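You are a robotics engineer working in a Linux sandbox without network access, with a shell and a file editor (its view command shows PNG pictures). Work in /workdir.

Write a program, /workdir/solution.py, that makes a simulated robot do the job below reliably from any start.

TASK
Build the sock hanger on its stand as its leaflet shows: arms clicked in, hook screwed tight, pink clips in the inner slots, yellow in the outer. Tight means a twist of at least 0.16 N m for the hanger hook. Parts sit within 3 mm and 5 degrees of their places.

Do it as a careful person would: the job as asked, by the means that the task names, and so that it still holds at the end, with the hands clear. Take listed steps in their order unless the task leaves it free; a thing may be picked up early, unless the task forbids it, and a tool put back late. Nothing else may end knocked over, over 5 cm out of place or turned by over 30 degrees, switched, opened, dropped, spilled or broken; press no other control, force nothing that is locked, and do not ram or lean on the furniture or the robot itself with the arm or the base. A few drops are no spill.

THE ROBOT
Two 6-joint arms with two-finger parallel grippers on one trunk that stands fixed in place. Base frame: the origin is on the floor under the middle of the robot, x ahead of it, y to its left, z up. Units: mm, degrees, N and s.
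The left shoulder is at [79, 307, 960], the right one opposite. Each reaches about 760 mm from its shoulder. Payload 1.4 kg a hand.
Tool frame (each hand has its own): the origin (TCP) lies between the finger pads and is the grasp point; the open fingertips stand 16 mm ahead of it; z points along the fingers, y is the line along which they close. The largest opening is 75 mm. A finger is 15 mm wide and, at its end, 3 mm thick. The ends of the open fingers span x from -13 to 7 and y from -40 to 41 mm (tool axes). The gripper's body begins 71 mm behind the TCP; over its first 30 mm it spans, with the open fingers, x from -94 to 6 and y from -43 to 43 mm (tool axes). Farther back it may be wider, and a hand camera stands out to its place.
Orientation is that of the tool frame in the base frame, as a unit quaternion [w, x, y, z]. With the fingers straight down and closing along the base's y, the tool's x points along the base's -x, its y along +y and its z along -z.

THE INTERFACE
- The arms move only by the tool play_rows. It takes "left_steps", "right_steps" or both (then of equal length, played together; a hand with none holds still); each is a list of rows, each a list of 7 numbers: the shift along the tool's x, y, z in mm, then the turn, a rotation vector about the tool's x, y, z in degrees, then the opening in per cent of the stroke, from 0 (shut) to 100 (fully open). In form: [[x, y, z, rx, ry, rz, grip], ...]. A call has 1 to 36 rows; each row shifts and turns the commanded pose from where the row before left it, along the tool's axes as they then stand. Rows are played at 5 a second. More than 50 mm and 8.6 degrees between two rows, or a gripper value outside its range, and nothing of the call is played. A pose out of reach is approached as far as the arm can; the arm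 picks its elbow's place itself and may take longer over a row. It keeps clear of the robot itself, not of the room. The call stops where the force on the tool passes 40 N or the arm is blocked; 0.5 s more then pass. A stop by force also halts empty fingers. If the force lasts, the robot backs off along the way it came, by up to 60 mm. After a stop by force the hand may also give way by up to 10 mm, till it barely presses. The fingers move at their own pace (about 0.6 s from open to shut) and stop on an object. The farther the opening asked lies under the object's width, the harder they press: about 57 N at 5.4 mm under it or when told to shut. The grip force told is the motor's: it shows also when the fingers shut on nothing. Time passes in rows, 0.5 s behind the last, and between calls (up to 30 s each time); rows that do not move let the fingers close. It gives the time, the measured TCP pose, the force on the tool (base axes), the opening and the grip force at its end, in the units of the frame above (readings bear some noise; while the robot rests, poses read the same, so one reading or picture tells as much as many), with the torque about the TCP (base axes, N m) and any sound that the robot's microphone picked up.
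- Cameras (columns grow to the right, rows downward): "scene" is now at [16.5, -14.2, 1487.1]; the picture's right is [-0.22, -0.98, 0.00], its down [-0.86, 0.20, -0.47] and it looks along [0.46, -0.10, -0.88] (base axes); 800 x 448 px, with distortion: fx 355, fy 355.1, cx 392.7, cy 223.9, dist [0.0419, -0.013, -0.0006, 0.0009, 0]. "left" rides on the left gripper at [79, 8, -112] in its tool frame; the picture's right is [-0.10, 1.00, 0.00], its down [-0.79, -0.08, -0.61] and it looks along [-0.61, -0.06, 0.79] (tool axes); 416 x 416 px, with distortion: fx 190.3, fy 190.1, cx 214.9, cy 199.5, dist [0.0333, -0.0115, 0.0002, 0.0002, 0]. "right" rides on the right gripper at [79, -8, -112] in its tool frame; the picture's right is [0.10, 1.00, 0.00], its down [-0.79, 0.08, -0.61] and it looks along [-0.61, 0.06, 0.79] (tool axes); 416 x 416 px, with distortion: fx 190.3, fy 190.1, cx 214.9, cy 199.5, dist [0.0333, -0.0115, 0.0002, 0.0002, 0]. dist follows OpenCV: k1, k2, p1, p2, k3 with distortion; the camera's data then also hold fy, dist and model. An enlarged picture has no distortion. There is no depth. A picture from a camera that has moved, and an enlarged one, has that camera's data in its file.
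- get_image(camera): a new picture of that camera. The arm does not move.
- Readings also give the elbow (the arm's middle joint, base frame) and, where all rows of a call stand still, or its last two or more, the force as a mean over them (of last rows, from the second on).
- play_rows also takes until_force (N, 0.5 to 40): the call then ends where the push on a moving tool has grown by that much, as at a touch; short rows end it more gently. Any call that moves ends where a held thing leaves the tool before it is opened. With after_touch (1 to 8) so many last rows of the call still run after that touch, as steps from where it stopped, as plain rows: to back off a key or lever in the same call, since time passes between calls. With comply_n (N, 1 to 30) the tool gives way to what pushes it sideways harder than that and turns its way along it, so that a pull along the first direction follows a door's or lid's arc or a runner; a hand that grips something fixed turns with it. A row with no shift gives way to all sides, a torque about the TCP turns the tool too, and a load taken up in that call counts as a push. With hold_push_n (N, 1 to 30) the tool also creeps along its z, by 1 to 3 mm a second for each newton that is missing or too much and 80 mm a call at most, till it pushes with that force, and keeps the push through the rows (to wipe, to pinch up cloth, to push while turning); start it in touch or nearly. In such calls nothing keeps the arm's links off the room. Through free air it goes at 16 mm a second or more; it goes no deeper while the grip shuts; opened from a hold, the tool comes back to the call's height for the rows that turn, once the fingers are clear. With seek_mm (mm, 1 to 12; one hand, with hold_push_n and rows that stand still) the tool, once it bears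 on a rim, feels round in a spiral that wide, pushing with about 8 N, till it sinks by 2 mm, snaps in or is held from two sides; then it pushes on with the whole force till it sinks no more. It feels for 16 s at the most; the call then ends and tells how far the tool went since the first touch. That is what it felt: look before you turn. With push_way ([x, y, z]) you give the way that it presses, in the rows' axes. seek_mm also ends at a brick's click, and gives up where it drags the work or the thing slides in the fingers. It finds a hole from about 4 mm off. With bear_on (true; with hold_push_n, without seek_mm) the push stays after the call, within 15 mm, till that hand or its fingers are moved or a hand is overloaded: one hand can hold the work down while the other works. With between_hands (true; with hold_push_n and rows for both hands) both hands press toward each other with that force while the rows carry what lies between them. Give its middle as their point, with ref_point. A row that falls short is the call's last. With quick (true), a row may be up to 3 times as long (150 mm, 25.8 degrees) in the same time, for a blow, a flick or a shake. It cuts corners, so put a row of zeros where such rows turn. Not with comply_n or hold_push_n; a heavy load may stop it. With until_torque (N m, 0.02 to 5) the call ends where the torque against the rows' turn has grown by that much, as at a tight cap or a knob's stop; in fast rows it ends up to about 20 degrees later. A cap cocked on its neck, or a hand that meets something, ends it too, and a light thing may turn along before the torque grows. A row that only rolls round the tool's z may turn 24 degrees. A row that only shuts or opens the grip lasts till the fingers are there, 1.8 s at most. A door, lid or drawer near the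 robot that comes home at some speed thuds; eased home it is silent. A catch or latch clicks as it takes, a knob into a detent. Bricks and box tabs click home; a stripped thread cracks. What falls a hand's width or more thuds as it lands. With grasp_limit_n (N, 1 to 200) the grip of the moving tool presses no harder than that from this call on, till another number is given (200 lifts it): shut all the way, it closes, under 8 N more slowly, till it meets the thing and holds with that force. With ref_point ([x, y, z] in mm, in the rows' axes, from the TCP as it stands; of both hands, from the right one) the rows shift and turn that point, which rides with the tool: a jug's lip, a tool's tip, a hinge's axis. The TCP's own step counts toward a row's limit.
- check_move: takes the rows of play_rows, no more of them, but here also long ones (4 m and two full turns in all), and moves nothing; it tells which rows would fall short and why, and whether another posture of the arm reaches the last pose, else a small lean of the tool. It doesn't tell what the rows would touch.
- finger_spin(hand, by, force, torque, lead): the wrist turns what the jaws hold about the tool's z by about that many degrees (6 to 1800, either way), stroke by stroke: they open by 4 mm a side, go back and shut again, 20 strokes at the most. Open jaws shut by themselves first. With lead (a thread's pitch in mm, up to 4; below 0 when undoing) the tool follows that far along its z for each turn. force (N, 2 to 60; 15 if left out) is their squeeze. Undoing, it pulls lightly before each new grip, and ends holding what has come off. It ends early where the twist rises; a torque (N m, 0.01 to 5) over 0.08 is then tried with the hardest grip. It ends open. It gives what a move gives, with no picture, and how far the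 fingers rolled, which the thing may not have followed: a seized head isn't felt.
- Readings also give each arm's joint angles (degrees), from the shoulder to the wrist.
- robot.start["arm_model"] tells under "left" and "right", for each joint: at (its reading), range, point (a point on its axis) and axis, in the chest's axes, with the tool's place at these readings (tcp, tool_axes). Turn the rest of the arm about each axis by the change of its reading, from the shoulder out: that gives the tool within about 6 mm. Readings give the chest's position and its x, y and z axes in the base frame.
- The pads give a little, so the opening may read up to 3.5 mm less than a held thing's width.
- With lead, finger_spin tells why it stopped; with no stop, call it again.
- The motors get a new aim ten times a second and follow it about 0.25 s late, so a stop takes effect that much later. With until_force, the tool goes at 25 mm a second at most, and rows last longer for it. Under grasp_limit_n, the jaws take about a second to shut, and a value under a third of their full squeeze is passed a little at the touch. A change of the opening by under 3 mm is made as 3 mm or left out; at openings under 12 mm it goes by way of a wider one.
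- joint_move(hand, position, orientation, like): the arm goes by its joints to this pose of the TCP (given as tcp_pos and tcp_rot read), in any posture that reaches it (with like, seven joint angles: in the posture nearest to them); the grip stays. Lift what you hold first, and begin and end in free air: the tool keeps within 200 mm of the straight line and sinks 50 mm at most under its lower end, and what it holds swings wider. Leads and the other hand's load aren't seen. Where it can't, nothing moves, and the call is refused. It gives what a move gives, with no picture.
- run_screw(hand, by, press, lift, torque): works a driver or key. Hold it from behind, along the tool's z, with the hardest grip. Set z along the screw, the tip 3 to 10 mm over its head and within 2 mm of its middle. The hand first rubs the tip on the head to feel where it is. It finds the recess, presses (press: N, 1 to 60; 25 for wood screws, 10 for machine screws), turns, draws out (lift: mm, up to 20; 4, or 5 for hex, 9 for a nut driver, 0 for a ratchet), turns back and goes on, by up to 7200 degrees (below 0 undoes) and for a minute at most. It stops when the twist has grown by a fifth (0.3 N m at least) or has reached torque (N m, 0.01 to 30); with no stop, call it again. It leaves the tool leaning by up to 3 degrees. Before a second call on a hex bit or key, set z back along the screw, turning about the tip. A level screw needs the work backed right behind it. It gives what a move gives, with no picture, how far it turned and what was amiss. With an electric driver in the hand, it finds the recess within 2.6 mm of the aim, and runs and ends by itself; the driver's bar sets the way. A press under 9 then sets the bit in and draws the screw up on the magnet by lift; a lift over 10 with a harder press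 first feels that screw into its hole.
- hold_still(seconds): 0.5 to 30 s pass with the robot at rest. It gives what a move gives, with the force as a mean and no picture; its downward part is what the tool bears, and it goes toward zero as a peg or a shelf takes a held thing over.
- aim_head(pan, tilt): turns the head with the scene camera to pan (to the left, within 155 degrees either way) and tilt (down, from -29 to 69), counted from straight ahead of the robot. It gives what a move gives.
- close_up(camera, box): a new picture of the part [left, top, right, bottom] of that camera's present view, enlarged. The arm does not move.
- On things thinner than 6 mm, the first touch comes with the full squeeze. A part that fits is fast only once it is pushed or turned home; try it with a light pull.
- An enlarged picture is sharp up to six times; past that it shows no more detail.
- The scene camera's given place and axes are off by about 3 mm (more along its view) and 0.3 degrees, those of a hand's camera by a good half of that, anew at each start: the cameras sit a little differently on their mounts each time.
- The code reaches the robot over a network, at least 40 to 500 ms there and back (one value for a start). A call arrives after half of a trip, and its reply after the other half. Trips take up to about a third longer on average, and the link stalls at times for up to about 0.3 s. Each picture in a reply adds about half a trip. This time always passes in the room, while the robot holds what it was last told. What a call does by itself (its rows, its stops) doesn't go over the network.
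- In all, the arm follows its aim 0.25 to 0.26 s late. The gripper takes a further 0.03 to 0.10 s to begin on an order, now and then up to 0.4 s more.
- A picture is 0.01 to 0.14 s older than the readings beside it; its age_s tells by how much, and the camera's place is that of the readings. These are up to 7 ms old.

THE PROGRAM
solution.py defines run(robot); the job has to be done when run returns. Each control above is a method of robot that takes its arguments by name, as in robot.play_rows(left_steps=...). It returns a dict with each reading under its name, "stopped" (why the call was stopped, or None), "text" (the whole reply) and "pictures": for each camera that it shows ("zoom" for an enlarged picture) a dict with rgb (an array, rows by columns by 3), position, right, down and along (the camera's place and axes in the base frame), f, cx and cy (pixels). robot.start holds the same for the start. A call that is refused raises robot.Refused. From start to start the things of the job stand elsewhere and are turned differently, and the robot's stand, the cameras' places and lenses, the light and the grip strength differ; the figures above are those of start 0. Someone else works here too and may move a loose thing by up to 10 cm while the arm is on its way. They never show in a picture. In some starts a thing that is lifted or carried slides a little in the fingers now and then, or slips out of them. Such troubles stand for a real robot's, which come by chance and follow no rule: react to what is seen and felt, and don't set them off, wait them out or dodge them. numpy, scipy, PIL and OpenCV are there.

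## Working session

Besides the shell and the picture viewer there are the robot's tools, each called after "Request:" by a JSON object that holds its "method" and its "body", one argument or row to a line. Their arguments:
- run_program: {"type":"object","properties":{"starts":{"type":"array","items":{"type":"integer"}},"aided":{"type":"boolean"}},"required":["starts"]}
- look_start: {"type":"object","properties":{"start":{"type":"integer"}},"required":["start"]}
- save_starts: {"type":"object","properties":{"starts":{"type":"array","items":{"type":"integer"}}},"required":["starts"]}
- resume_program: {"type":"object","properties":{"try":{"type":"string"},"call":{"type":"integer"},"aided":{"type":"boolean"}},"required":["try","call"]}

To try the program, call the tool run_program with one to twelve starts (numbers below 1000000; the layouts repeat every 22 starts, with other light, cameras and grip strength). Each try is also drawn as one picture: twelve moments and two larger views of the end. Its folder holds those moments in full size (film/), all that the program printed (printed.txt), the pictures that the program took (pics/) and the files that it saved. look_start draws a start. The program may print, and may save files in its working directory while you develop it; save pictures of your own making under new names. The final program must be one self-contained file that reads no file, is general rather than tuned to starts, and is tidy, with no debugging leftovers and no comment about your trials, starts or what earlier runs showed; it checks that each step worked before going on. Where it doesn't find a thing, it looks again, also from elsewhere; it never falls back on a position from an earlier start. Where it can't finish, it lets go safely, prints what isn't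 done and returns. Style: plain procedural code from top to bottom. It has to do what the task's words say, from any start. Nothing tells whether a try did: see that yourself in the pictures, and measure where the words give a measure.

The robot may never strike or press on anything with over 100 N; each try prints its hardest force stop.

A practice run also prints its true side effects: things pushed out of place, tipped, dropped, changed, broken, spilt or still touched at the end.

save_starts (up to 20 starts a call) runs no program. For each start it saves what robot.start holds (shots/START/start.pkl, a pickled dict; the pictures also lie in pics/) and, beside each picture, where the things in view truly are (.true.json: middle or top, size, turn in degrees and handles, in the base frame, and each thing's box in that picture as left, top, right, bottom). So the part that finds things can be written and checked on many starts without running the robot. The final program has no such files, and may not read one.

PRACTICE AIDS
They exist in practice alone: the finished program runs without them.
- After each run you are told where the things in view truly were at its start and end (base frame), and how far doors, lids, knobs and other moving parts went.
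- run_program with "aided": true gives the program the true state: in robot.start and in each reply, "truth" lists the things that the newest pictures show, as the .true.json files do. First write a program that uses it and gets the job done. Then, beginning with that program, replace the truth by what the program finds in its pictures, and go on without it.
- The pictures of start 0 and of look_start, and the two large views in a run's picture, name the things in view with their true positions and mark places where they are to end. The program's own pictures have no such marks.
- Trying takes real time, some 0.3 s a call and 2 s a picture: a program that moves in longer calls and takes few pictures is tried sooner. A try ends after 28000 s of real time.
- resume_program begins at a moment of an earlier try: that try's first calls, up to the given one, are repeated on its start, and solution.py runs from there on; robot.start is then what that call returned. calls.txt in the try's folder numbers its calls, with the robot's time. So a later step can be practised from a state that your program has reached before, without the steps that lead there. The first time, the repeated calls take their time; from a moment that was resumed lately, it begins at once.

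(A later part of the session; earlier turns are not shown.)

```bash
cd /workdir; wc -l src/*; cat src/80_build.py
```

```text
   207 src/10_geom.py
   180 src/20_shape.py
    73 src/25_kit.py
   118 src/30_fit.py
   179 src/40_move.py
   116 src/50_start.py
   150 src/55_world.py
   310 src/60_survey.py
   290 src/70_plan.py
   221 src/75_carry.py
   502 src/80_build.py
  2346 total


# ---------------------------------------------------------------- putting parts in their places

def aim(frame):
    """The tool's pose that brings the held part to a frame. A clip may lean a little to gain reach."""
    hand, tool, pivot = now["holding"]["hand"], frame @ inv(now["holding"]["held"]), apply(frame, (0, 0, -8))
    leans = (0, 2, -2, 4, -4, 6, -6) if now["holding"]["kind"] in SLOT_RADIUS else (0,)
    tool = within_reach(hand, [pose(pivot, tool[:3, 1] * angle) @ pose(-pivot) @ tool for angle in leans])
    if reserve(hand, tool) < -4 or not room(hand, raised(tool, 3)[None], max(20, opening(hand)), reliefs()[[0, 0, 0, 0]])[0]:
        raise Trouble("the part sits so in the fingers that the hand cannot bring it to its place")
    return tool


def downward(hand):
    return [float(v) for v in -where(hand)[2, :3]]


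def see_hub(hand, cover=(), turns=(0,)):
    """Where the hand's camera sees the hub; its twist on the stand is noted."""
    for turns, reach, enough in ((turns, 5, 0.66), ((0, -4, 4, -8, 8, -13), 10, 0.55)):
        guesses = [hanger() @ spin(turn) for turn in turns]
        fit = sight(hand, built_shape(), guesses, reach, (3, 3, 2, 0.7, 0.7, 4), cover, HUB[0][::9, :3])
        if fit["share"] > enough:
            now["twist"] = between(now["hub"], fit["frame"])[5]
            return fit["frame"]
    raise Trouble("the hand's camera does not make out the hub")


def set_down(hand, frame, slant, width):
    """Sets the held part down on the table."""
    def tool():
        kind, held = now["holding"]["kind"], now["holding"]["held"]
        pivot = frame @ inv(held) @ pose((0, 0, 12))
        return over_table(grounded(kind, pivot @ pose(turn=(0, -slant, 0)) @ inv(pivot) @ frame) @ inv(held), width, TABLE)

    travel(hand, raised(tool(), 30))
    in_hand()
    move(hand, raised(tool(), 8), pace=10)
    move(hand, raised(tool(), -0.5), pace=3)
    unload(hand)
    release(hand, width)


def press(hand, *pushes):
    """Presses down with one force after the other, and tells whether a click was heard."""
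    for push in pushes:
        play(hand, [np.zeros(6)] * 8, hold_push_n=push, push_way=downward(hand))
        if "snap" in now["reply"]["text"] or "click" in now["reply"]["text"]:
            return True
    return False


def press_with_fingertips(arm):
    """Presses on the root of an arm that stands loose in its pocket."""
    ways = [(heading, tilt) for heading in range(0, 360, 15) for tilt in range(10, 55, 10)]
    pokes = np.array([arm["local"] @ tool_pose((25, 0, 9), heading, tilt) @ pose((-5.5, 0, -16)) for heading, tilt in ways])
    slants = [np.sin(np.radians(heading)) ** 2 + (tilt / 40) ** 2 for heading, tilt in ways]
    hand, i = easiest(raised(hanger() @ pokes, 2), 0, reliefs(), slants)
    approach(hand, raised(hanger() @ pokes[i], 20), 0)
    tool = see_hub(hand) @ pokes[i]
    settle(hand, raised(tool, 9))
    heard = press(hand, 10, 26, 30)
    unload(hand)
    move(hand, raised(tool, 30), pace=12)
    return heard


def press_loose_arms():
    """An arm's "loose" counts the presses at which it was not heard to click."""
    for arm in now["built"].values():
        while 0 < arm.get("loose", 0) < 4:
            arm["loose"] += 1
            if press_with_fingertips(arm):
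                arm["loose"] = 0


def into_pocket(hand, stop):
    """Lines an arm's peg up with its pocket, lowers it in and presses it home.

    The camera judges the peg's distance least well, so further tries aim a little outward or inward."""
    travel(hand, raised(aim(stop["frame"]), 30))
    for outward in (0, 2, -1.5, 3.5, 0.5, -2.5, 2, 5):
        in_hand()
        for height in (14.5, 12):
            seat = see_hub(hand, held_solids()) @ stop["local"]
            tool = aim(seat @ pose((outward, 0, 0)))
            settle(hand, raised(tool, height), 0.5)
        move(hand, raised(tool, 7), raised(tool, 0), pace=2.5)
        show(hand, "down", tool)  #dbg
        heard = press(hand, 10)
        peg = apply(inv(seat) @ where(hand) @ now["holding"]["held"], (24, 0, 0))
        print("peg", outward, peg)  #dbg
        if heard or peg[2] < 3.3:
            break
        unload(hand)
        move(hand, raised(tool, 14), raised(tool, 28), pace=6)
    else:
        raise Trouble("an arm does not enter its pocket")
    heard = heard or press(hand, 26, 30)
    unload(hand)
    release(hand, 20)
    now["built"][stop["name"]] = dict(on_hanger(*stop["name"]), loose=int(not heard))
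    press_loose_arms()


def see_slot(hand, stop, cover):
    """Where the hand's camera sees the hanger, judged by the arm that holds a slot."""
    k, radius = stop["name"][1], SLOT_RADIUS[stop["kind"]]
    frame = hanger() @ spin(60 * k)
    cover = cover + around(hand, frame @ pose((100, 0, 9)), now["built"]["arm", k], stop)
    for turns in ((0,), (0, -3, 3, -6, 6)):
        guesses = [frame @ spin(turn) for turn in turns]
        fit = sight(hand, ARM, guesses, 6, (3, 3, 2, 1, 1, 1.5), cover, column(oblong(45, 136, -12, 9), 0, 9))
        if fit["share"] > 0.6:
            now["twist"] += np.degrees(apply(inv(frame) @ fit["frame"], (radius, 0, 9))[1] / radius) * 0.8
            return fit["frame"] @ spin(-60 * k)
    raise Trouble("the hand's camera does not make out an arm's slot")


def out_by(hand, hub, stop):
    """How far a held clip is from the end of its slot."""
    return (where(hand) @ now["holding"]["held"] - hub @ on_hanger(*stop["name"])["local"])[:3, 3] @ slot_way(stop)


def out_of_slot(hand, stop):
    """Draws a held clip on until it is clear of its arm, which may follow it as far as the hanger has play, and lifts it."""
    clear, now["twist"] = way_out(stop, None) @ slot_way(stop), 0
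    try:
        for _ in range(5):
            short = clear - out_by(hand, see_slot(hand, stop, held_solids()), stop)
            print("out", round(short, 1), round(now["twist"], 1))  #dbg
            if short < 1:
                break
            move(hand, pose(slot_way(stop) * (short + 1.5)) @ where(hand), pace=4)
    except Trouble:
        move(hand, pose(slot_way(stop) * 15) @ where(hand), pace=4)
    move(hand, raised(where(hand), 75), pace=12)


def slide_clip(hand, *poses, pace=3):
    if not move(hand, *poses, pace=pace):
        raise Trouble("a clip did not get into its slot: %s" % now["reply"]["stopped"])


def at_slot(hub, stop, out, outward=0, up=6):
    """The tool's pose that holds a clip so far out of its slot, so far outward along the arm and so high over its seat."""
    return pose(slot_way(stop) * out + np.cross(UP, slot_way(stop)) * outward + UP * up) @ aim(hub @ stop["local"])


def stem_in(hand, stop, outward):
    """Slides a clip's stem into its slot from the side and lets its head down. Tells whether the stem found the slot.

    The hanger turns away from the push until its play on the stand is used up."""
    in_hand()
    for out in (19, 14):
        hub = see_slot(hand, stop, held_solids())
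        settle(hand, at_slot(hub, stop, out, outward), 0.6)
    slide_clip(hand, at_slot(hub, stop, 7, outward), at_slot(hub, stop, 1, outward))
    hub = hub @ spin(max(0, PLAY - now["twist"]))
    now["twist"] = max(PLAY, now["twist"])
    for _ in range(3):
        inside = at_slot(hub, stop, -1.5, outward)
        slide_clip(hand, inside)
        hub = see_slot(hand, stop, held_solids())
        short = out_by(hand, hub, stop)
        print("short", round(short, 1), round(now["twist"], 1))  #dbg
        if not 1 < short < 8:
            break
    slide_clip(hand, raised(inside, -5.8) if short < 3.5 else at_slot(hub, stop, 21, outward))
    now["twist"] = min(PLAY, now["twist"])
    return short < 3.5


def into_slot(hand, stop):
    """Hangs a clip in its slot and checks its seat. Further tries aim a little outward or inward."""
    outs = way_out(stop, None) @ slot_way(stop) + np.array([7, 3.5, 0])
    clear = outs[(effort(hand, np.array([at_slot(hanger(), stop, out) for out in outs]), 20, reliefs(), 74) - outs / 2).argmin()]
    high = max((80, 70, 60, 50), key=lambda up: min(4, reserve(hand, at_slot(hanger(), stop, clear, up=up))))
    travel(hand, at_slot(hanger(), stop, clear, up=high))
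    in_hand()
    hub = see_slot(hand, stop, held_solids())
    settle(hand, at_slot(hub, stop, clear, up=high), 1.2)
    beside = at_slot(hub, stop, clear)
    try:
        slide_clip(hand, beside, pace=12)
        if not any(stem_in(hand, stop, outward) for outward in (0, 4.5, -4.5)):
            raise Trouble("a clip's stem does not find its slot")
    except Trouble:
        if now["holding"]:
            move(hand, raised(where(hand), max(0, (beside - where(hand))[2, 3])), beside, pace=5)
        raise
    release(hand, 26, 25)
    now["things"].append(stop)
    hub = see_slot(hand, stop, placed(CLIP, frame_of(stop))[1])
    seat = hub @ stop["local"]
    fit = spun(sight(hand, CLIP, perches(seat, stop), 8, (3, 3, 0.3, 3, 3, 2), around(hand, seat, stop)))
    miss, out = between(seat, fit["frame"]), (fit["frame"] - seat)[:3, 3] @ slot_way(stop)
    print("seat", miss, round(out, 1), round(fit["share"], 2), fit["count"], round(now["twist"], 1))  #dbg
    if fit["share"] < 0.5:
        raise Trouble("a clip is not seen in its slot")
    if out > 2.5 or size(miss[:2]) > 5 or size(miss[3:5]) > 7 or abs(miss[5]) > 4:
        stop["local"] = inv(hub) @ fit["frame"]
    elif "bound" not in stop:
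        now["built"][stop["name"]] = now["things"].pop()


def heading_of(tool):
    return wrap(bearing(tool[:3, 1]) - 90)


def onto_stud(hand, stop):
    """Sets the hook on the stud and starts its thread under a light push."""
    travel(hand, raised(aim(stop["frame"]), 22))
    in_hand()
    for height in (10, 6):
        hub = see_hub(hand, held_solids())
        tool = aim(hub @ stop["local"])
        settle(hand, raised(tool, height), 0.5)
    move(hand, raised(tool, -1), pace=2)
    swings = np.array([swung(tool, hub[:3, 3], angle) for angle in range(10, 130, 10)])
    blocked = np.append(np.isinf(effort(hand, swings, 64, reliefs())), True)
    wind(hand, 10 * blocked.argmax(), hold_push_n=4, push_way=downward(hand))
    unload(hand)
    yaw = bearing((inv(hanger()) @ where(hand) @ now["holding"]["held"])[:3, 0])
    now["built"][stop["name"]], now["tight"] = on_hanger("hook", 0, yaw), 0
    release(hand, 66, 20)


def collar_grip(height, heading, tilt):
    return tool_pose(now["hub"][:3, 3] + UP * (height + 10), heading, tilt) @ pose((0, 0, -12))


def screwing_grip():
    """The hand, the tilt and the range of headings that give the longest strokes at the stud."""
    headings, maps, best = np.arange(-150, 151, 5), reliefs(now["built"]["hook", 0]), (0,)
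    for hand, tilt in itertools.product(HANDS, range(30, 55, 5)):
        free = effort(hand, np.array([collar_grip(10, heading, tilt) for heading in headings]), 66, maps, 8) < 1.8
        for span in np.split(np.arange(len(free)), np.flatnonzero(np.diff(free)) + 1):
            if free[span[0]]:
                best = max(best, (min(5 * len(span), 150) - tilt / 2, hand, tilt, headings[span[0]], headings[span[-1]]))
    if best[0] < 60:
        raise Trouble("no hand has room to turn the hook")
    return best[1:]


def see_hook(hand, turned):
    """How the hook stands on the stud after it was turned so far: its bearing and its height over the hub."""
    hook = now["built"]["hook", 0]
    yaw, height = bearing(frame_of(hook)[:3, 0]) - turned, hook["local"][2, 3] - turned * 1.25 / 360
    hub = see_hub(hand, placed(HOOK, spin(yaw, now["hub"][:3, 3] + UP * height))[1], (0, -4, 4))
    guess = hub @ spin(yaw - bearing(hub[:3, 0]), UP * height)
    fit = sight(hand, HOOK, [guess @ spin(turn) for turn in (0, -12, 12, 168, 180, 192)], 2, (0.3, 0.3, 2, 0.3, 0.3, 8))
    if fit["share"] < 0.43:
        raise Trouble("the hook is not seen on the stud")
    yaw, height = bearing(fit["frame"][:3, 0]), height + np.clip(between(guess, fit["frame"])[2], -1.5, 1.5) * 0.6
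    hook["local"] = spin(yaw - bearing(hanger()[:3, 0]), UP * height)
    return yaw, height


def screw_tight():
    """Turns the hook stroke by stroke. The hub gives on its stand like a spring, so its twist shows the torque."""
    hand, tilt, last, first = screwing_grip()
    print("screwing", hand, tilt, last, first)  #dbg
    heading = (first + last) / 2
    approach(hand, raised(collar_grip(now["built"]["hook", 0]["local"][2, 3], heading, tilt), 25), 66)
    (yaw, height), twists = see_hook(hand, 0), []
    for _ in range(60):
        start = min(range(first, last, -5), key=lambda a: max(45, abs(wrap(yaw - a, 180))))
        back = np.linspace(heading, start, int(abs(start - heading) / 6) + 2)
        if not move(hand, *[collar_grip(height, a, tilt) for a in back]):
            now["shunned"].append((hand, where(hand)))
            raise Trouble("the hand met something at the hook")
        set_width(hand, 0)
        if not grips_part(hand, KIT["hook"]["thick"]):
            raise Trouble("the fingers do not get the hook's collar")
        heading = heading_of(where(hand))
        for _ in range(40):
            if heading < last + 4 or now["tight"] > 1:
                break
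            step = 150 if height > 11.4 else 30 if height > 10.6 else 12 if now["twist"] > -7.5 else 6
            wind(hand, min(heading - last, step), until_torque=0.3)
            turned = wrap(heading - heading_of(where(hand)))
            heading, (yaw, height) = heading - turned, see_hook(hand, turned)
            twists.append(now["twist"])
            now["tight"] += now["twist"] < max(-11, min(-9.5, np.median(twists) - 3.8)) and height < 10.8
            print("stroke", round(heading), round(yaw), round(height, 2), round(now["twist"], 1), now["reply"][hand + "_ft_torque"][2], now["reply"]["stopped"])  #dbg
        if now["tight"] > 1:
            wind(hand, now["twist"] - 1)
            release(hand, 66, 25)
            now["twist"] = 0
            return see_hook(hand, 0)
        set_width(hand, 66, 3)
    raise Trouble("the hook does not get tight")


def straighten():
    """Nudges the hanger, by one of its arms, back to the middle of its play on the stand."""
    now["nudges"] += 1
    straddles = np.array([spin(60 * k) @ pinch((100, 0, 8.3), 180, tilt) for k in range(6) for tilt in range(15, 45, 5)])
    hand, i = easiest(hanger() @ straddles, 32, reliefs())
    approach(hand, raised(hanger() @ straddles[i], 25), 32)
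    for _ in range(4):
        hub = see_hub(hand, placed(HOOK, frame_of(now["built"]["hook", 0]))[1], (0, -2, 2))
        print("straighten", now["twist"])  #dbg
        move(hand, hub @ straddles[i], pace=8)
        if abs(now["twist"]) < 0.8:
            break
        move(hand, hub @ spin(-now["twist"] - PLAY * np.sign(now["twist"])) @ straddles[i], pace=4)
        now["twist"] = 0
    release(hand, 32, 30)


# ---------------------------------------------------------------- making room for the hanger

SWEEP = np.array([rot((0, 0, 60 * k + turn)) @ (radius, 0, 0)
                  for k in range(6) for turn in range(-17, 10, 2) for radius in (100, 120, 137)])
PUSHES = dict(block=(72, [((40 * s, y, 15), (-s, 0, 0)) for s in (1, -1) for y in range(-110, 111, 10)]
                     + [((x, 130 * s, 15), (0, -s, 0)) for s in (1, -1) for x in (-20, 0, 20)]),
              leaflet=(115, [((x, height * np.tan(np.pi / 6), height), (0, 1, 0))
                             for x in range(-160, 161, 20) for height in (35, 70)]))


def clearance(name, frame):
    """How far the block or the leaflet keeps from where arms and hanging clips will be."""
    x, y, _ = apply(inv(frame) @ now["hub"], SWEEP).T
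    return (np.maximum(x * np.sign(x.mean()) - 40, abs(y) - 130) if name == "block" else 15 - y).min()


def plan_push(name, home):
    """The push that clears the hanger and leaves the thing nearest to its home: hand, first pose and way."""
    frame, maps, pushes = now[name], reliefs(), []
    rim = prism(oblong(-41, 41, -131, 131), 0, 1, foot=False, sides=False)[::3, :3]
    radius, sides = PUSHES[name]
    for spot, way in sides:
        way, moved = frame[:3, :3] @ way, frame
        for distance in range(5, 100, 5):
            moved = pushed(moved, radius, np.array(spot[:2]), 5 * way)
            points, off, turn = apply(moved, rim), size(moved[:2, 3] - home[:2, 3]), abs(wrap(between(home, moved)[5], 180))
            fresh = (abs(apply(inv(frame), points)[:, :2]) - (45, 135)).max(1) > 0
            if turn > 25 or name == "block" and maps[0][cells(points[fresh])].max(initial=0) > TABLE:
                break
            if clearance(name, moved) > clearance(name, frame) + 2:
                pushes.append((max(0, 6 - clearance(name, moved)) * 2 + off / 2 + turn / 3, spot, way, distance, moved))
    tips = np.array([tool_pose((0, 0, 0), heading, tilt) @ pose((0, 0, -13))
                     for heading in range(-150, 151, 15) for tilt in range(0, 65, 10)])
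    best = (np.inf,)
    for cost, spot, way, distance, moved in sorted(pushes, key=lambda push: push[0]):
        if cost < best[0]:
            firsts = pose(apply(frame, spot) - 17 * way) @ tips
            for hand in HANDS:
                ends = pose(way * distance) @ firsts
                total = cost + 2 * effort(hand, firsts, 0, maps, 60)
                total[(reserve(hand, pose(12 * way) @ ends) < 5) | (room(hand, frame @ inv(moved) @ ends, 0, maps) < 2)] = np.inf
                best = min(best, (total.min(), hand, firsts[total.argmin()], way * (distance + 11)), key=lambda push: push[0])
    return best[1:]


def push_aside(name):
    """Pushes the block of clips or the leaflet aside, as little as will do, if it stands under the hanger."""
    home = now[name]
    for _ in range(5):
        print(name, round(clearance(name, now[name]), 1), between(home, now[name])[[0, 1, 5]])  #dbg
        push = plan_push(name, home) if clearance(name, now[name]) < 1 else ()
        if not push:
            break
        hand, first, way = push
        approach(hand, raised(first, 25), 0)
        if move(hand, first, pace=10):
            move(hand, pose(way) @ first, pace=5, until_force=22)
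        show(hand, "pushed", pose(way) @ first)  #dbg
        move(hand, pose(-10 * unit(way)) @ where(hand), pose(-10 * unit(way) + 60 * UP) @ where(hand), pace=20)
        survey()


# ---------------------------------------------------------------- the job

SETBACKS, SETBACKS_IN_A_ROW, MOVES = 15, 8, 70


def bring(thing, hand, grip, stop, slant):
    """Takes a part to its place or to a stop on the way there. A grip that fails is shunned from then on."""
    now["moves"] += 1
    if now["moves"] > MOVES:
        raise Trouble("the parts do not reach their places")
    print(now["reply"]["clock"], thing["kind"], thing["site"], frame_of(thing)[:3, 3].round(), hand, "->", stop["site"], stop.get("name"), "via" * ("bound" in stop), round(stop.get("strain", 0) / 0.7) or "", round(heading_of(stop["frame"] @ grip)), round(180 - lean(stop["frame"] @ grip)), now.pop("log"))  #dbg
    now["shunned"].append((hand, frame_of(thing) @ grip))
    if not pick(thing, hand, grip, gape(thing), KIT[thing["kind"]]["thick"]):
        return
    now["shunned"][-1] = (hand, stop["frame"] @ grip)
    if stop["site"] == "table":
        set_down(hand, stop["frame"], slant, gape(stop))
        now["things"].append(stop)
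        stop["frame"] = find(hand, stop, stop["frame"], 15)
    else:
        dict(pocket=into_pocket, stud=onto_stud, slot=into_slot)[stop["site"]](hand, stop)
    now["shunned"].pop()


def rake(thing, hand, poses):
    """Sets the shut fingertips down behind a part and draws it over the table."""
    entry, over, first, last = poses
    print(now["reply"]["clock"], "rake", thing["kind"], thing["frame"][:3, 3].round(), hand, apply(inv(thing["frame"]) @ first, (0, 0, 16)).round(), round(heading_of(first)), first[2, 1:3], (last - first)[:3, 3])  #dbg
    now["shunned"].append((hand, first))
    approach(hand, entry, 0)
    try:
        if move(hand, over, pace=10):
            tip = apply(first, (0, 0, 16))
            off = pose(apply(find(hand, thing, thing["frame"], 12) @ inv(thing["frame"]), tip) - tip)
            if move(hand, off @ over, off @ first, pace=5):
                move(hand, off @ last, pace=5, until_force=18)
            show(hand, "raked", off @ last)  #dbg
    finally:
        move(hand, raised(where(hand), (entry - where(hand))[2, 3]), entry, pace=10)


def fetch(thing, hand, grip, frame):
    """Takes a part with an odd grip and sets it down handier. The next time, another spot is preferred."""
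    print(now["reply"]["clock"], "fetch", thing["kind"], thing["frame"][:3, 3].round(), round(lean(thing["frame"])), hand, "->", frame[:3, 3].round(), round(lean(frame)), apply(grip, (0, 0, 12)).round(), (thing["frame"] @ grip)[2, 1:3], (frame @ grip)[2, 1:3])  #dbg
    now["shunned"].append((hand, thing["frame"] @ grip))
    if pick(thing, hand, grip, ODD_WIDE, ODD_THICK):
        now["shunned"][-1] = (hand, frame @ squared(thing["kind"], grip))
        set_down(hand, frame, 0, ODD_CLEAR)
        now["things"].append(dict(thing, frame=frame))


def fetch_stranded():
    """Brings the parts that lie far off, shut in or the wrong way up to where they are handy."""
    while now["moves"] < MOVES:
        moves = [(fetch_move(thing), fetch, thing) for thing in stranded(8)]
        if not any(move_[0] < 45 for move_, _, _ in moves):
            moves += [(rake_move(thing), rake, thing) for thing in stranded(20)]
        (cost, *how), step, thing = min(moves, key=lambda entry: entry[0][0], default=((np.inf,), None, None))
        if cost == np.inf:
            break
        print("cost", round(cost, 1))  #dbg
        now["moves"] += 1
        step(thing, *how)
        survey()


def left_to_do():
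    missing = {kind: sum((kind, k) not in now["built"] for k in range(count)) for kind, count in COUNTS.items()}
    undone = ["%d %s part(s) not in place" % (count, kind) for kind, count in missing.items() if count]
    return undone + ["hook not tight"] * int(now["tight"] < 2)


def next_step():
    """Does the first of the leaflet's steps that is still open."""
    press_loose_arms()
    push_aside("leaflet")
    push_aside("block")
    fetch_stranded()
    for kind in COUNTS:
        if open_goals(kind) or kind == "hook" and now["tight"] < 2:
            while open_goals(kind):
                move_ = choose(kind)
                if not move_:
                    return bring(*clearing_move(kind))
                bring(*move_)
            return screw_tight() if kind == "hook" else None
    straighten()


def attempt(step):
    """Tells whether a step went through."""
    try:
        step()
    except Exception as trouble:
        print("Setback:", trouble)
        trace(trouble)  #dbg
        return False
    return True


def build():
    """Goes from step to step. After each step or setback the hands are freed and the table is looked over anew."""
    setbacks = []
    while len(setbacks) < SETBACKS and setbacks.count(len(now["built"])) < SETBACKS_IN_A_ROW:
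        seen = attempt(free_hands) and attempt(survey)
        if seen and not left_to_do() and (abs(now["twist"]) < 0.8 or now["nudges"] > 2):
            return
        if not (seen and attempt(next_step)):
            setbacks.append(len(now["built"]))


def finish():
    """Frees the hands and tells what is not done."""
    undone = [] if any(attempt(free_hands) for _ in range(3)) else ["hands not clear"]
    undone += left_to_do() + ["an arm not heard to click in" for arm in now["built"].values() if arm.get("loose")]
    print("Not done: " + ", ".join(undone) if undone else "The sock hanger is built.")


def run(robot):
    start = robot.start
    now.update(robot=robot, reply=start, lens=start["pictures"], width={h: 75 for h in HANDS}, sights={h: [] for h in HANDS},
               errors={h: USUAL_ERRORS for h in HANDS}, slack={h: np.zeros(6) for h in HANDS},
               mount={h: inv(read_pose(start, h)) @ camera_pose(start["pictures"][h]) for h in HANDS},
               twist=0.0, tight=0, moves=0, nudges=0, views=0, built={}, things=[], shunned=[], missed=[], holding=None)
    if any(attempt(get_ready) for _ in range(2)):
        build()
    finish()
```

```bash
cd /workdir; cat src/40_move.py; cat src/55_world.py
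```

```text
# ---------------------------------------------------------------- where the hands truly are
# Each arm's errors: six joint offsets, the shoulder's shift (3) and lean (2), the camera's turn (3).

USUAL_ERRORS = np.array([0, 0, 0, 0, 0, 0, 2.1, 0, -2.2, 0, -1.0, 0, 0, 0])
ERROR_SPREAD = np.array([1, 0.6, 0.7, 2.5, 1.5, 2.5, 8, 5, 3, 0.15, 0.3, 0.15, 0.15, 0.15])
DEAD_BAND = np.array([0.05, 0.22, 0.1, 0.2, 0.23, 0.25])

now = {}


class Trouble(Exception):
    """A step that did not work out."""


def footing(hand, errors):
    return pose(shoulder(hand) + errors[6:9], (*errors[9:11], 0)) @ pose(-shoulder(hand))


def shifted(hand, tool, change, bend=0):
    """A tool's pose after a small change of the joints' angles, to which their sag is added so many times."""
    q = joints_for(hand, tool)
    return links(hand, q + change + bend * sag(hand, q))[-1] @ inv(links(hand, q)[-1]) @ tool


def true_pose(hand, reading, errors=None):
    errors = now["errors"][hand] if errors is None else errors
    return footing(hand, errors) @ shifted(hand, reading, errors[:6], 1)


def reading_for(hand, tool):
    """What the motors will read when the tool is truly at this pose."""
    errors = now["errors"][hand]
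    return shifted(hand, inv(footing(hand, errors)) @ tool, -errors[:6], -1)


def reserve(hand, tool):
    """Degrees left to a joint's limit or mm to the trunk, for one pose or many; below zero it is out of reach."""
    errors = now["errors"][hand]
    q = joints_for(hand, inv(footing(hand, errors)) @ tool) - errors[:6]
    ahead = (tool[..., 0, :] @ np.array([(-44, 0, -166, 1), (-44, 0, -100, 1), (79, 0, -112, 1)]).T - (240, 246, 188)).min(-1)
    return np.minimum(np.minimum(q - JOINT_LOW, JOINT_HIGH - q).min(-1), ahead)


def within_reach(hand, tools):
    """The first of some poses that is well within reach, or else the one that comes nearest to it."""
    return max(tools, key=lambda tool: min(4, reserve(hand, tool)))


def where(hand):
    return true_pose(hand, read_pose(now["reply"], hand))


def mount(hand, errors=None):
    """The hand's camera in its tool's frame."""
    return now["mount"][hand] @ pose(turn=(now["errors"][hand] if errors is None else errors)[11:14])


def learn_from(hand, fit):
    """Adds a sight of the hub to what is known of an arm's errors."""
    noise = np.linalg.inv(fit["info"] + 1e-6 * np.eye(6)) + np.diag([0.6, 0.6, 0.4, 0.07, 0.07, 0.12]) ** 2
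    sights = now["sights"][hand]
    sights.append((read_pose(now["reply"], hand), fit["view"], now["hub"], np.linalg.cholesky(np.linalg.inv(noise)).T))

    def misses(errors):
        return np.concatenate([weigh @ between(view, inv(true_pose(hand, reading, errors) @ mount(hand, errors)) @ hub)
                               for reading, view, hub, weigh in sights])

    errors = now["errors"][hand]
    slopes = np.array([(misses(errors + d) - misses(errors)) / 0.01 for d in np.eye(14) * 0.01]).T
    for _ in range(4):
        miss = misses(errors)
        trust = np.repeat(1 / (1 + (miss.reshape(-1, 6) ** 2).sum(1) / 25), 6) if len(sights) > 3 else np.ones(len(miss))
        errors = errors - np.linalg.solve(slopes.T @ (slopes * trust[:, None]) + np.diag(ERROR_SPREAD ** -2.0),
                                          slopes.T @ (trust * miss) + (errors - USUAL_ERRORS) / ERROR_SPREAD ** 2)
    now["errors"][hand] = errors


# ---------------------------------------------------------------- moving

def opening(hand):
    return now["reply"][hand + "_opening"]


def force(hand):
    return np.array(now["reply"][hand + "_wrist_force"], float)


def play(hand, steps, **options):
    """Plays steps (tool axes) and tells whether all of them were played."""
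    rows = [[*map(float, step), float(np.clip(now["width"][hand] / 0.75, 0, 100))] for step in steps]
    for i in range(0, len(rows), 36):
        now["reply"] = now["robot"].play_rows(**{hand + "_steps": rows[i:i + 36]}, **options)
        if "left the tool" in str(now["reply"]["stopped"]):
            now["holding"] = None
            raise Trouble("a part slipped out of the %s hand" % hand)
        if now["reply"]["stopped"] or "out of reach" in now["reply"]["text"]:
            return False
    return True


def steps_along(start, poses, pace, turn):
    steps = []
    for end in poses:
        whole = between(start, end)
        count = max(1, int(np.ceil(max(size(whole[:3]) / pace, size(whole[3:]) / turn))))
        frames = [nudged(start, whole * i / count) for i in range(count + 1)]
        steps += [between(a, b) for a, b in zip(frames, frames[1:])]
        start = end
    return steps


def move(hand, *poses, pace=40, turn=8, rest=1, **options):
    """Takes the tool through true poses and tells whether it got there. The command leads each joint by its friction."""
    aims = [read_pose(now["reply"], hand)] + [reading_for(hand, p) for p in poses]
    q = joints_for(hand, np.array(aims))
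    lead = np.clip(3 * (q[-1] - q[-2]), -DEAD_BAND, DEAD_BAND)
    start, aims[-1] = shifted(hand, aims[0], now["slack"][hand]), shifted(hand, aims[-1], lead)
    done = play(hand, steps_along(start, aims[1:], pace, turn) + [np.zeros(6)] * rest, **options)
    lag = q[-1] - joints_for(hand, read_pose(now["reply"], hand))
    now["slack"][hand] = (lead + 0.5 * lag * (abs(lag).max() < 2.5)) * done
    return done or not now["reply"]["stopped"] and abs(between(where(hand), poses[-1])).max() < 4


def wind(hand, angle, **options):
    """Swings the tool clockwise about the hub's axis, in steps that do not strain against what it holds."""
    start, axis, count = where(hand), now["hub"][:3, 3], int(abs(angle) / 6) + 1
    aims = [reading_for(hand, swung(start, axis, angle * i / count)) for i in range(count + 1)]
    now["slack"][hand] = np.zeros(6)
    return play(hand, steps_along(aims[0], aims[1:], 40, 8) + [np.zeros(6)], **options)


def settle(hand, target, within=0.6):
    """In free air: works off what the soft joints leave between the tool and its target, less exacting with each try."""
    for tries in range(7):
        off = max(map(size, between(where(hand), target).reshape(2, 3)))
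        if off < within + tries ** 2 / 16 or off > 4.5 and tries > 1:
            break
        if not move(hand, target, pace=20) and now["reply"]["stopped"]:
            raise Trouble("the %s hand met something: %s" % (hand, now["reply"]["stopped"]))


def set_width(hand, width, rest=4, **options):
    now["width"][hand] = width
    play(hand, [np.zeros(6)] * rest, **options)


# ---------------------------------------------------------------- looking

def close_up(camera, points, margin=6):
    """An enlarged picture that holds points given in the camera's frame."""
    lens = now["lens"][camera]
    frame = np.array(lens["rgb"].shape[1::-1], float)
    spots = pixels(lens, points[points[:, 2] > 20]).clip(0, frame)
    box = frame * np.clip(np.max((np.ptp(spots, axis=0) + 2 * margin) / frame), 1 / 6, 1)
    corner = np.clip((spots.min(0) + spots.max(0) - box) / 2, 0, frame - box)
    return now["robot"].close_up(camera=camera, box=[int(round(v)) for v in (*corner, *(corner + box))])["pictures"]["zoom"]


def eye_of(camera):
    return now["scene"] if camera == "scene" else where(camera) @ mount(camera)


def own_fingers(hand):
    return [solid(corners) @ mount(hand) for corners in hand_parts(opening(hand))[:3]]


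def sight(camera, shape, guesses, reach, give, cover=(), focus=None):
    """Fits a shape near its guessed frames, off by up to reach (mm); cover lists solids in the base frame."""
    eye = eye_of(camera)
    views = [inv(eye) @ guess for guess in guesses]
    points = np.vstack([apply(view, shape[0][::5, :3] if focus is None else focus) for view in views])
    if np.median(points[:, 2]) < 40:
        return dict(frame=guesses[0], view=views[0], share=0.0, count=0, info=np.zeros((6, 6)))
    picture = close_up(camera, points, 3 + reach * now["lens"][camera]["f"] / np.median(points[:, 2]))
    cover = [part @ eye for part in cover] + (own_fingers(camera) if camera in HANDS else [])
    fit = search(picture, shape, views, reach, cover, give)
    return dict(fit, frame=eye @ fit["view"], picture=picture, cover=cover)


# ---------------------------------------------------------------- what stands where
# A thing or a stop is a dict: kind, frame and site ("table", "hole", "pocket", "stud" or "slot").
# On the hanger it also has a name, and local: its frame in the hub's frame.

SLOT_RADIUS, PLAY = dict(pink=76, yellow=125), 5.7
CELL, CORNER, MARGINS = 2.0, np.array([-100.0, -760.0]), (2, 6, 12, 20)


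def among(thing, things):
    return any(thing is other for other in things)


def hanger():
    return now["hub"] @ spin(now["twist"])


def on_hanger(kind, k, yaw=0):
    """The k-th place for a kind of part, with the part turned there by yaw."""
    site, place = dict(arm=("pocket", (0, 0, 0)), hook=("stud", (0, 0, 17.3))).get(kind) or ("slot", (SLOT_RADIUS[kind], 0, 9))
    local = spin(60 * k) @ spin(yaw, place)
    return dict(kind=kind, site=site, name=(kind, k), local=local, frame=hanger() @ local)


def vacant(kind):
    """The numbers of the places for a kind of part in which nothing is known to be."""
    taken = list(now["built"]) + [thing.get("name") for thing in now["things"]]
    return [k for k in range(COUNTS[kind]) if (kind, k) not in taken]


def slot_way(stop):
    """The direction in which a slot is open."""
    return (hanger() @ spin(60 * stop["name"][1]))[:3, :3] @ (0, -1, 0)


def perches(frame, stop):
    """A clip's frame, and as it may hang with its head on the ramps at the slot's mouth."""
    return [pose(frame[:3, 3], rot(np.cross(slot_way(stop), UP) * tilt) @ frame[:3, :3]) for tilt in (0, 8, 16, -8)]


def frame_of(thing):
    return hanger() @ thing["local"] if "local" in thing else thing["frame"]


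def points_of(thing):
    return apply(frame_of(thing), KIT[thing["kind"]]["bulk"])


def hung():
    return [thing for thing in now["things"] if "local" in thing] + list(now["built"].values())


def hanger_points():
    return np.vstack([apply(hanger(), HUB_POINTS)] + [points_of(thing) for thing in hung()])


def reliefs(*without, more=(), under=False):
    """Maps of how high things stand, with every thing widened by each of the margins; with under, the hanger is left out."""
    things = [dict(kind="block", frame=now["block"]), *now["things"], *now["built"].values(), *more]
    points = np.vstack([now["clutter"], apply(hanger(), HUB_POINTS[HUB_POINTS[:, 2] < (-30 if under else 30)])]
                       + [points_of(thing) for thing in things if not among(thing, without) and not (under and "local" in thing)])
    points = points[np.argsort(points[:, 2])]
    relief = np.full((560, 760), TABLE, np.float32)
    relief[cells(points)] = points[:, 2].clip(TABLE)
    relief[:105, 200:560] = 1400
    return np.array([cv2.dilate(relief, disc(int(margin / CELL))) for margin in MARGINS])


def cells(points):
    index = ((points[..., :2] - CORNER) / CELL).astype(int)
    return index[..., 0].clip(0, 559), index[..., 1].clip(0, 759)


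@functools.lru_cache(None)
def hand_points(width):
    """Points on the hand's skin, those of the fingertips first, and how many these are."""
    parts = hand_parts(width)
    tips = np.vstack([skin(corners[:8], 4.5) for corners in parts[:2]])
    others = np.vstack([skin(corners, gap) for corners, gap in zip(parts, (11, 11, 14, 28, 11, 14))])
    return np.vstack([tips, others[others[:, 2] < -11]]).astype(np.float32), len(tips)


def room(hand, tools, width, maps, load=()):
    """For each pose: 0 if the hand or its load touches something, up to 3 if all is well clear."""
    points, tips = hand_points(round(width))
    points = np.vstack([points, np.reshape(load, (-1, 3))]).astype(np.float32)
    points = points @ tools[:, :3, :3].transpose(0, 2, 1).astype(np.float32) + tools[:, None, :3, 3].astype(np.float32)
    q = np.radians(joints_for(hand, tools))
    swing, pitch = -SIDE[hand] * q[:, 0], q[:, 1:4].sum(1) - np.pi
    ahead = np.c_[np.cos(swing) * np.cos(pitch), np.sin(swing) * np.cos(pitch), -np.sin(pitch)]
    wrist = (tools @ inv(FLANGE))[:, :3, 3]
    points = np.concatenate([points, np.stack([wrist + ahead * d - 35 * UP for d in (40, 70, 100)], 1)], 1)
    where_, height = cells(points), points[..., 2]
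    gaps = [height - relief[where_] for relief in maps]
    above_table = height[:, tips:].min(1) - TABLE
    return np.sum([(gaps[k][:, :tips].min(1) > -2.5) & (gaps[k + 1][:, tips:].min(1) > MARGINS[k + 1] - 3)
                   & (above_table > 5) for k in range(3)], axis=0)


def effort(hand, tools, width, maps, lift=20, side=None):
    """How awkward each pose is, with the way there from above and from the side; infinite where it cannot be had.

    Poses count as awkward where the hand's camera has no clear view, and near one that has failed."""
    ways = [tools] if side is None else [tools, pose(side) @ tools]
    spare = np.min([reserve(hand, way) for way in ways + [raised(ways[-1], lift)]], axis=0)
    rows, cost = np.flatnonzero(spare > 3), np.full(len(tools), np.inf)
    if len(rows):
        space = np.min([room(hand, way[rows], width, maps) for way in ways], axis=0)
        line = np.moveaxis(tools[rows, :3] @ np.linspace((79, 0, -112, 1), (16, 0, -13, 1), 14).T, 1, 2)
        blind = (line[..., 2] < maps[1][cells(line)] + 8).any(1)
        cost[rows] = (np.maximum(0, 25 - spare[rows]) / 11) ** 2 + np.array([np.inf, 4, 1, 0])[space] + 2 * blind
    for tool in (tool for other, tool in now["shunned"] if other == hand):
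        alike = (tools[:, :3, :3] * tool[:3, :3]).sum((1, 2)) > 2.9
        cost += 6 * alike * (np.linalg.norm(tools[:, :3, 3] - tool[:3, 3], axis=1) < 15)
    return cost


def easiest(tools, width, maps, extra=0):
    """The hand and the index of the least awkward of some poses."""
    cost = np.array([effort(hand, tools, width, maps) + extra for hand in HANDS])
    if cost.min() == np.inf:
        raise Trouble("no hand has room there")
    return HANDS[cost.min(1).argmin()], cost.min(0).argmin()


def from_hub(points):
    return np.linalg.norm(points[..., :2] - now["hub"][:2, 3], axis=-1)


def on_ground(points):
    """Which points are over the part of the table that belongs to the kit."""
    x, y, _ = apply(inv(now["table"]), points).T
    return (x > -300) & (x < 200) & (y > -290) & (y < 380)


def built_shape():
    """The hub with the roots of its arms, in the hub's frame."""
    root = ARM[0][ARM[0][:, 0] < 62], ARM[1]
    return joined(HUB, *[placed(root, spin(60 * k)) for kind, k in now["built"] if kind == "arm"])


def around(camera, frame, *without):
    """The solids of what may hide a frame from a camera: hub, block and the parts near the line of sight."""
    start = frame[:3, 3]
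    line = start + unit(eye_of(camera)[:3, 3] - start) * np.arange(0, 160, 25)[:, None]
    near = [thing for thing in now["things"] + list(now["built"].values()) if not among(thing, without)
            and np.linalg.norm(points_of(thing)[::9, None] - line, axis=2).min() < 45]
    shapes = [placed(KIT[thing["kind"]]["shape"], frame_of(thing)) for thing in near]
    return joined(placed(BLOCK, now["block"]), placed(HUB, hanger()), *shapes)[1]
```

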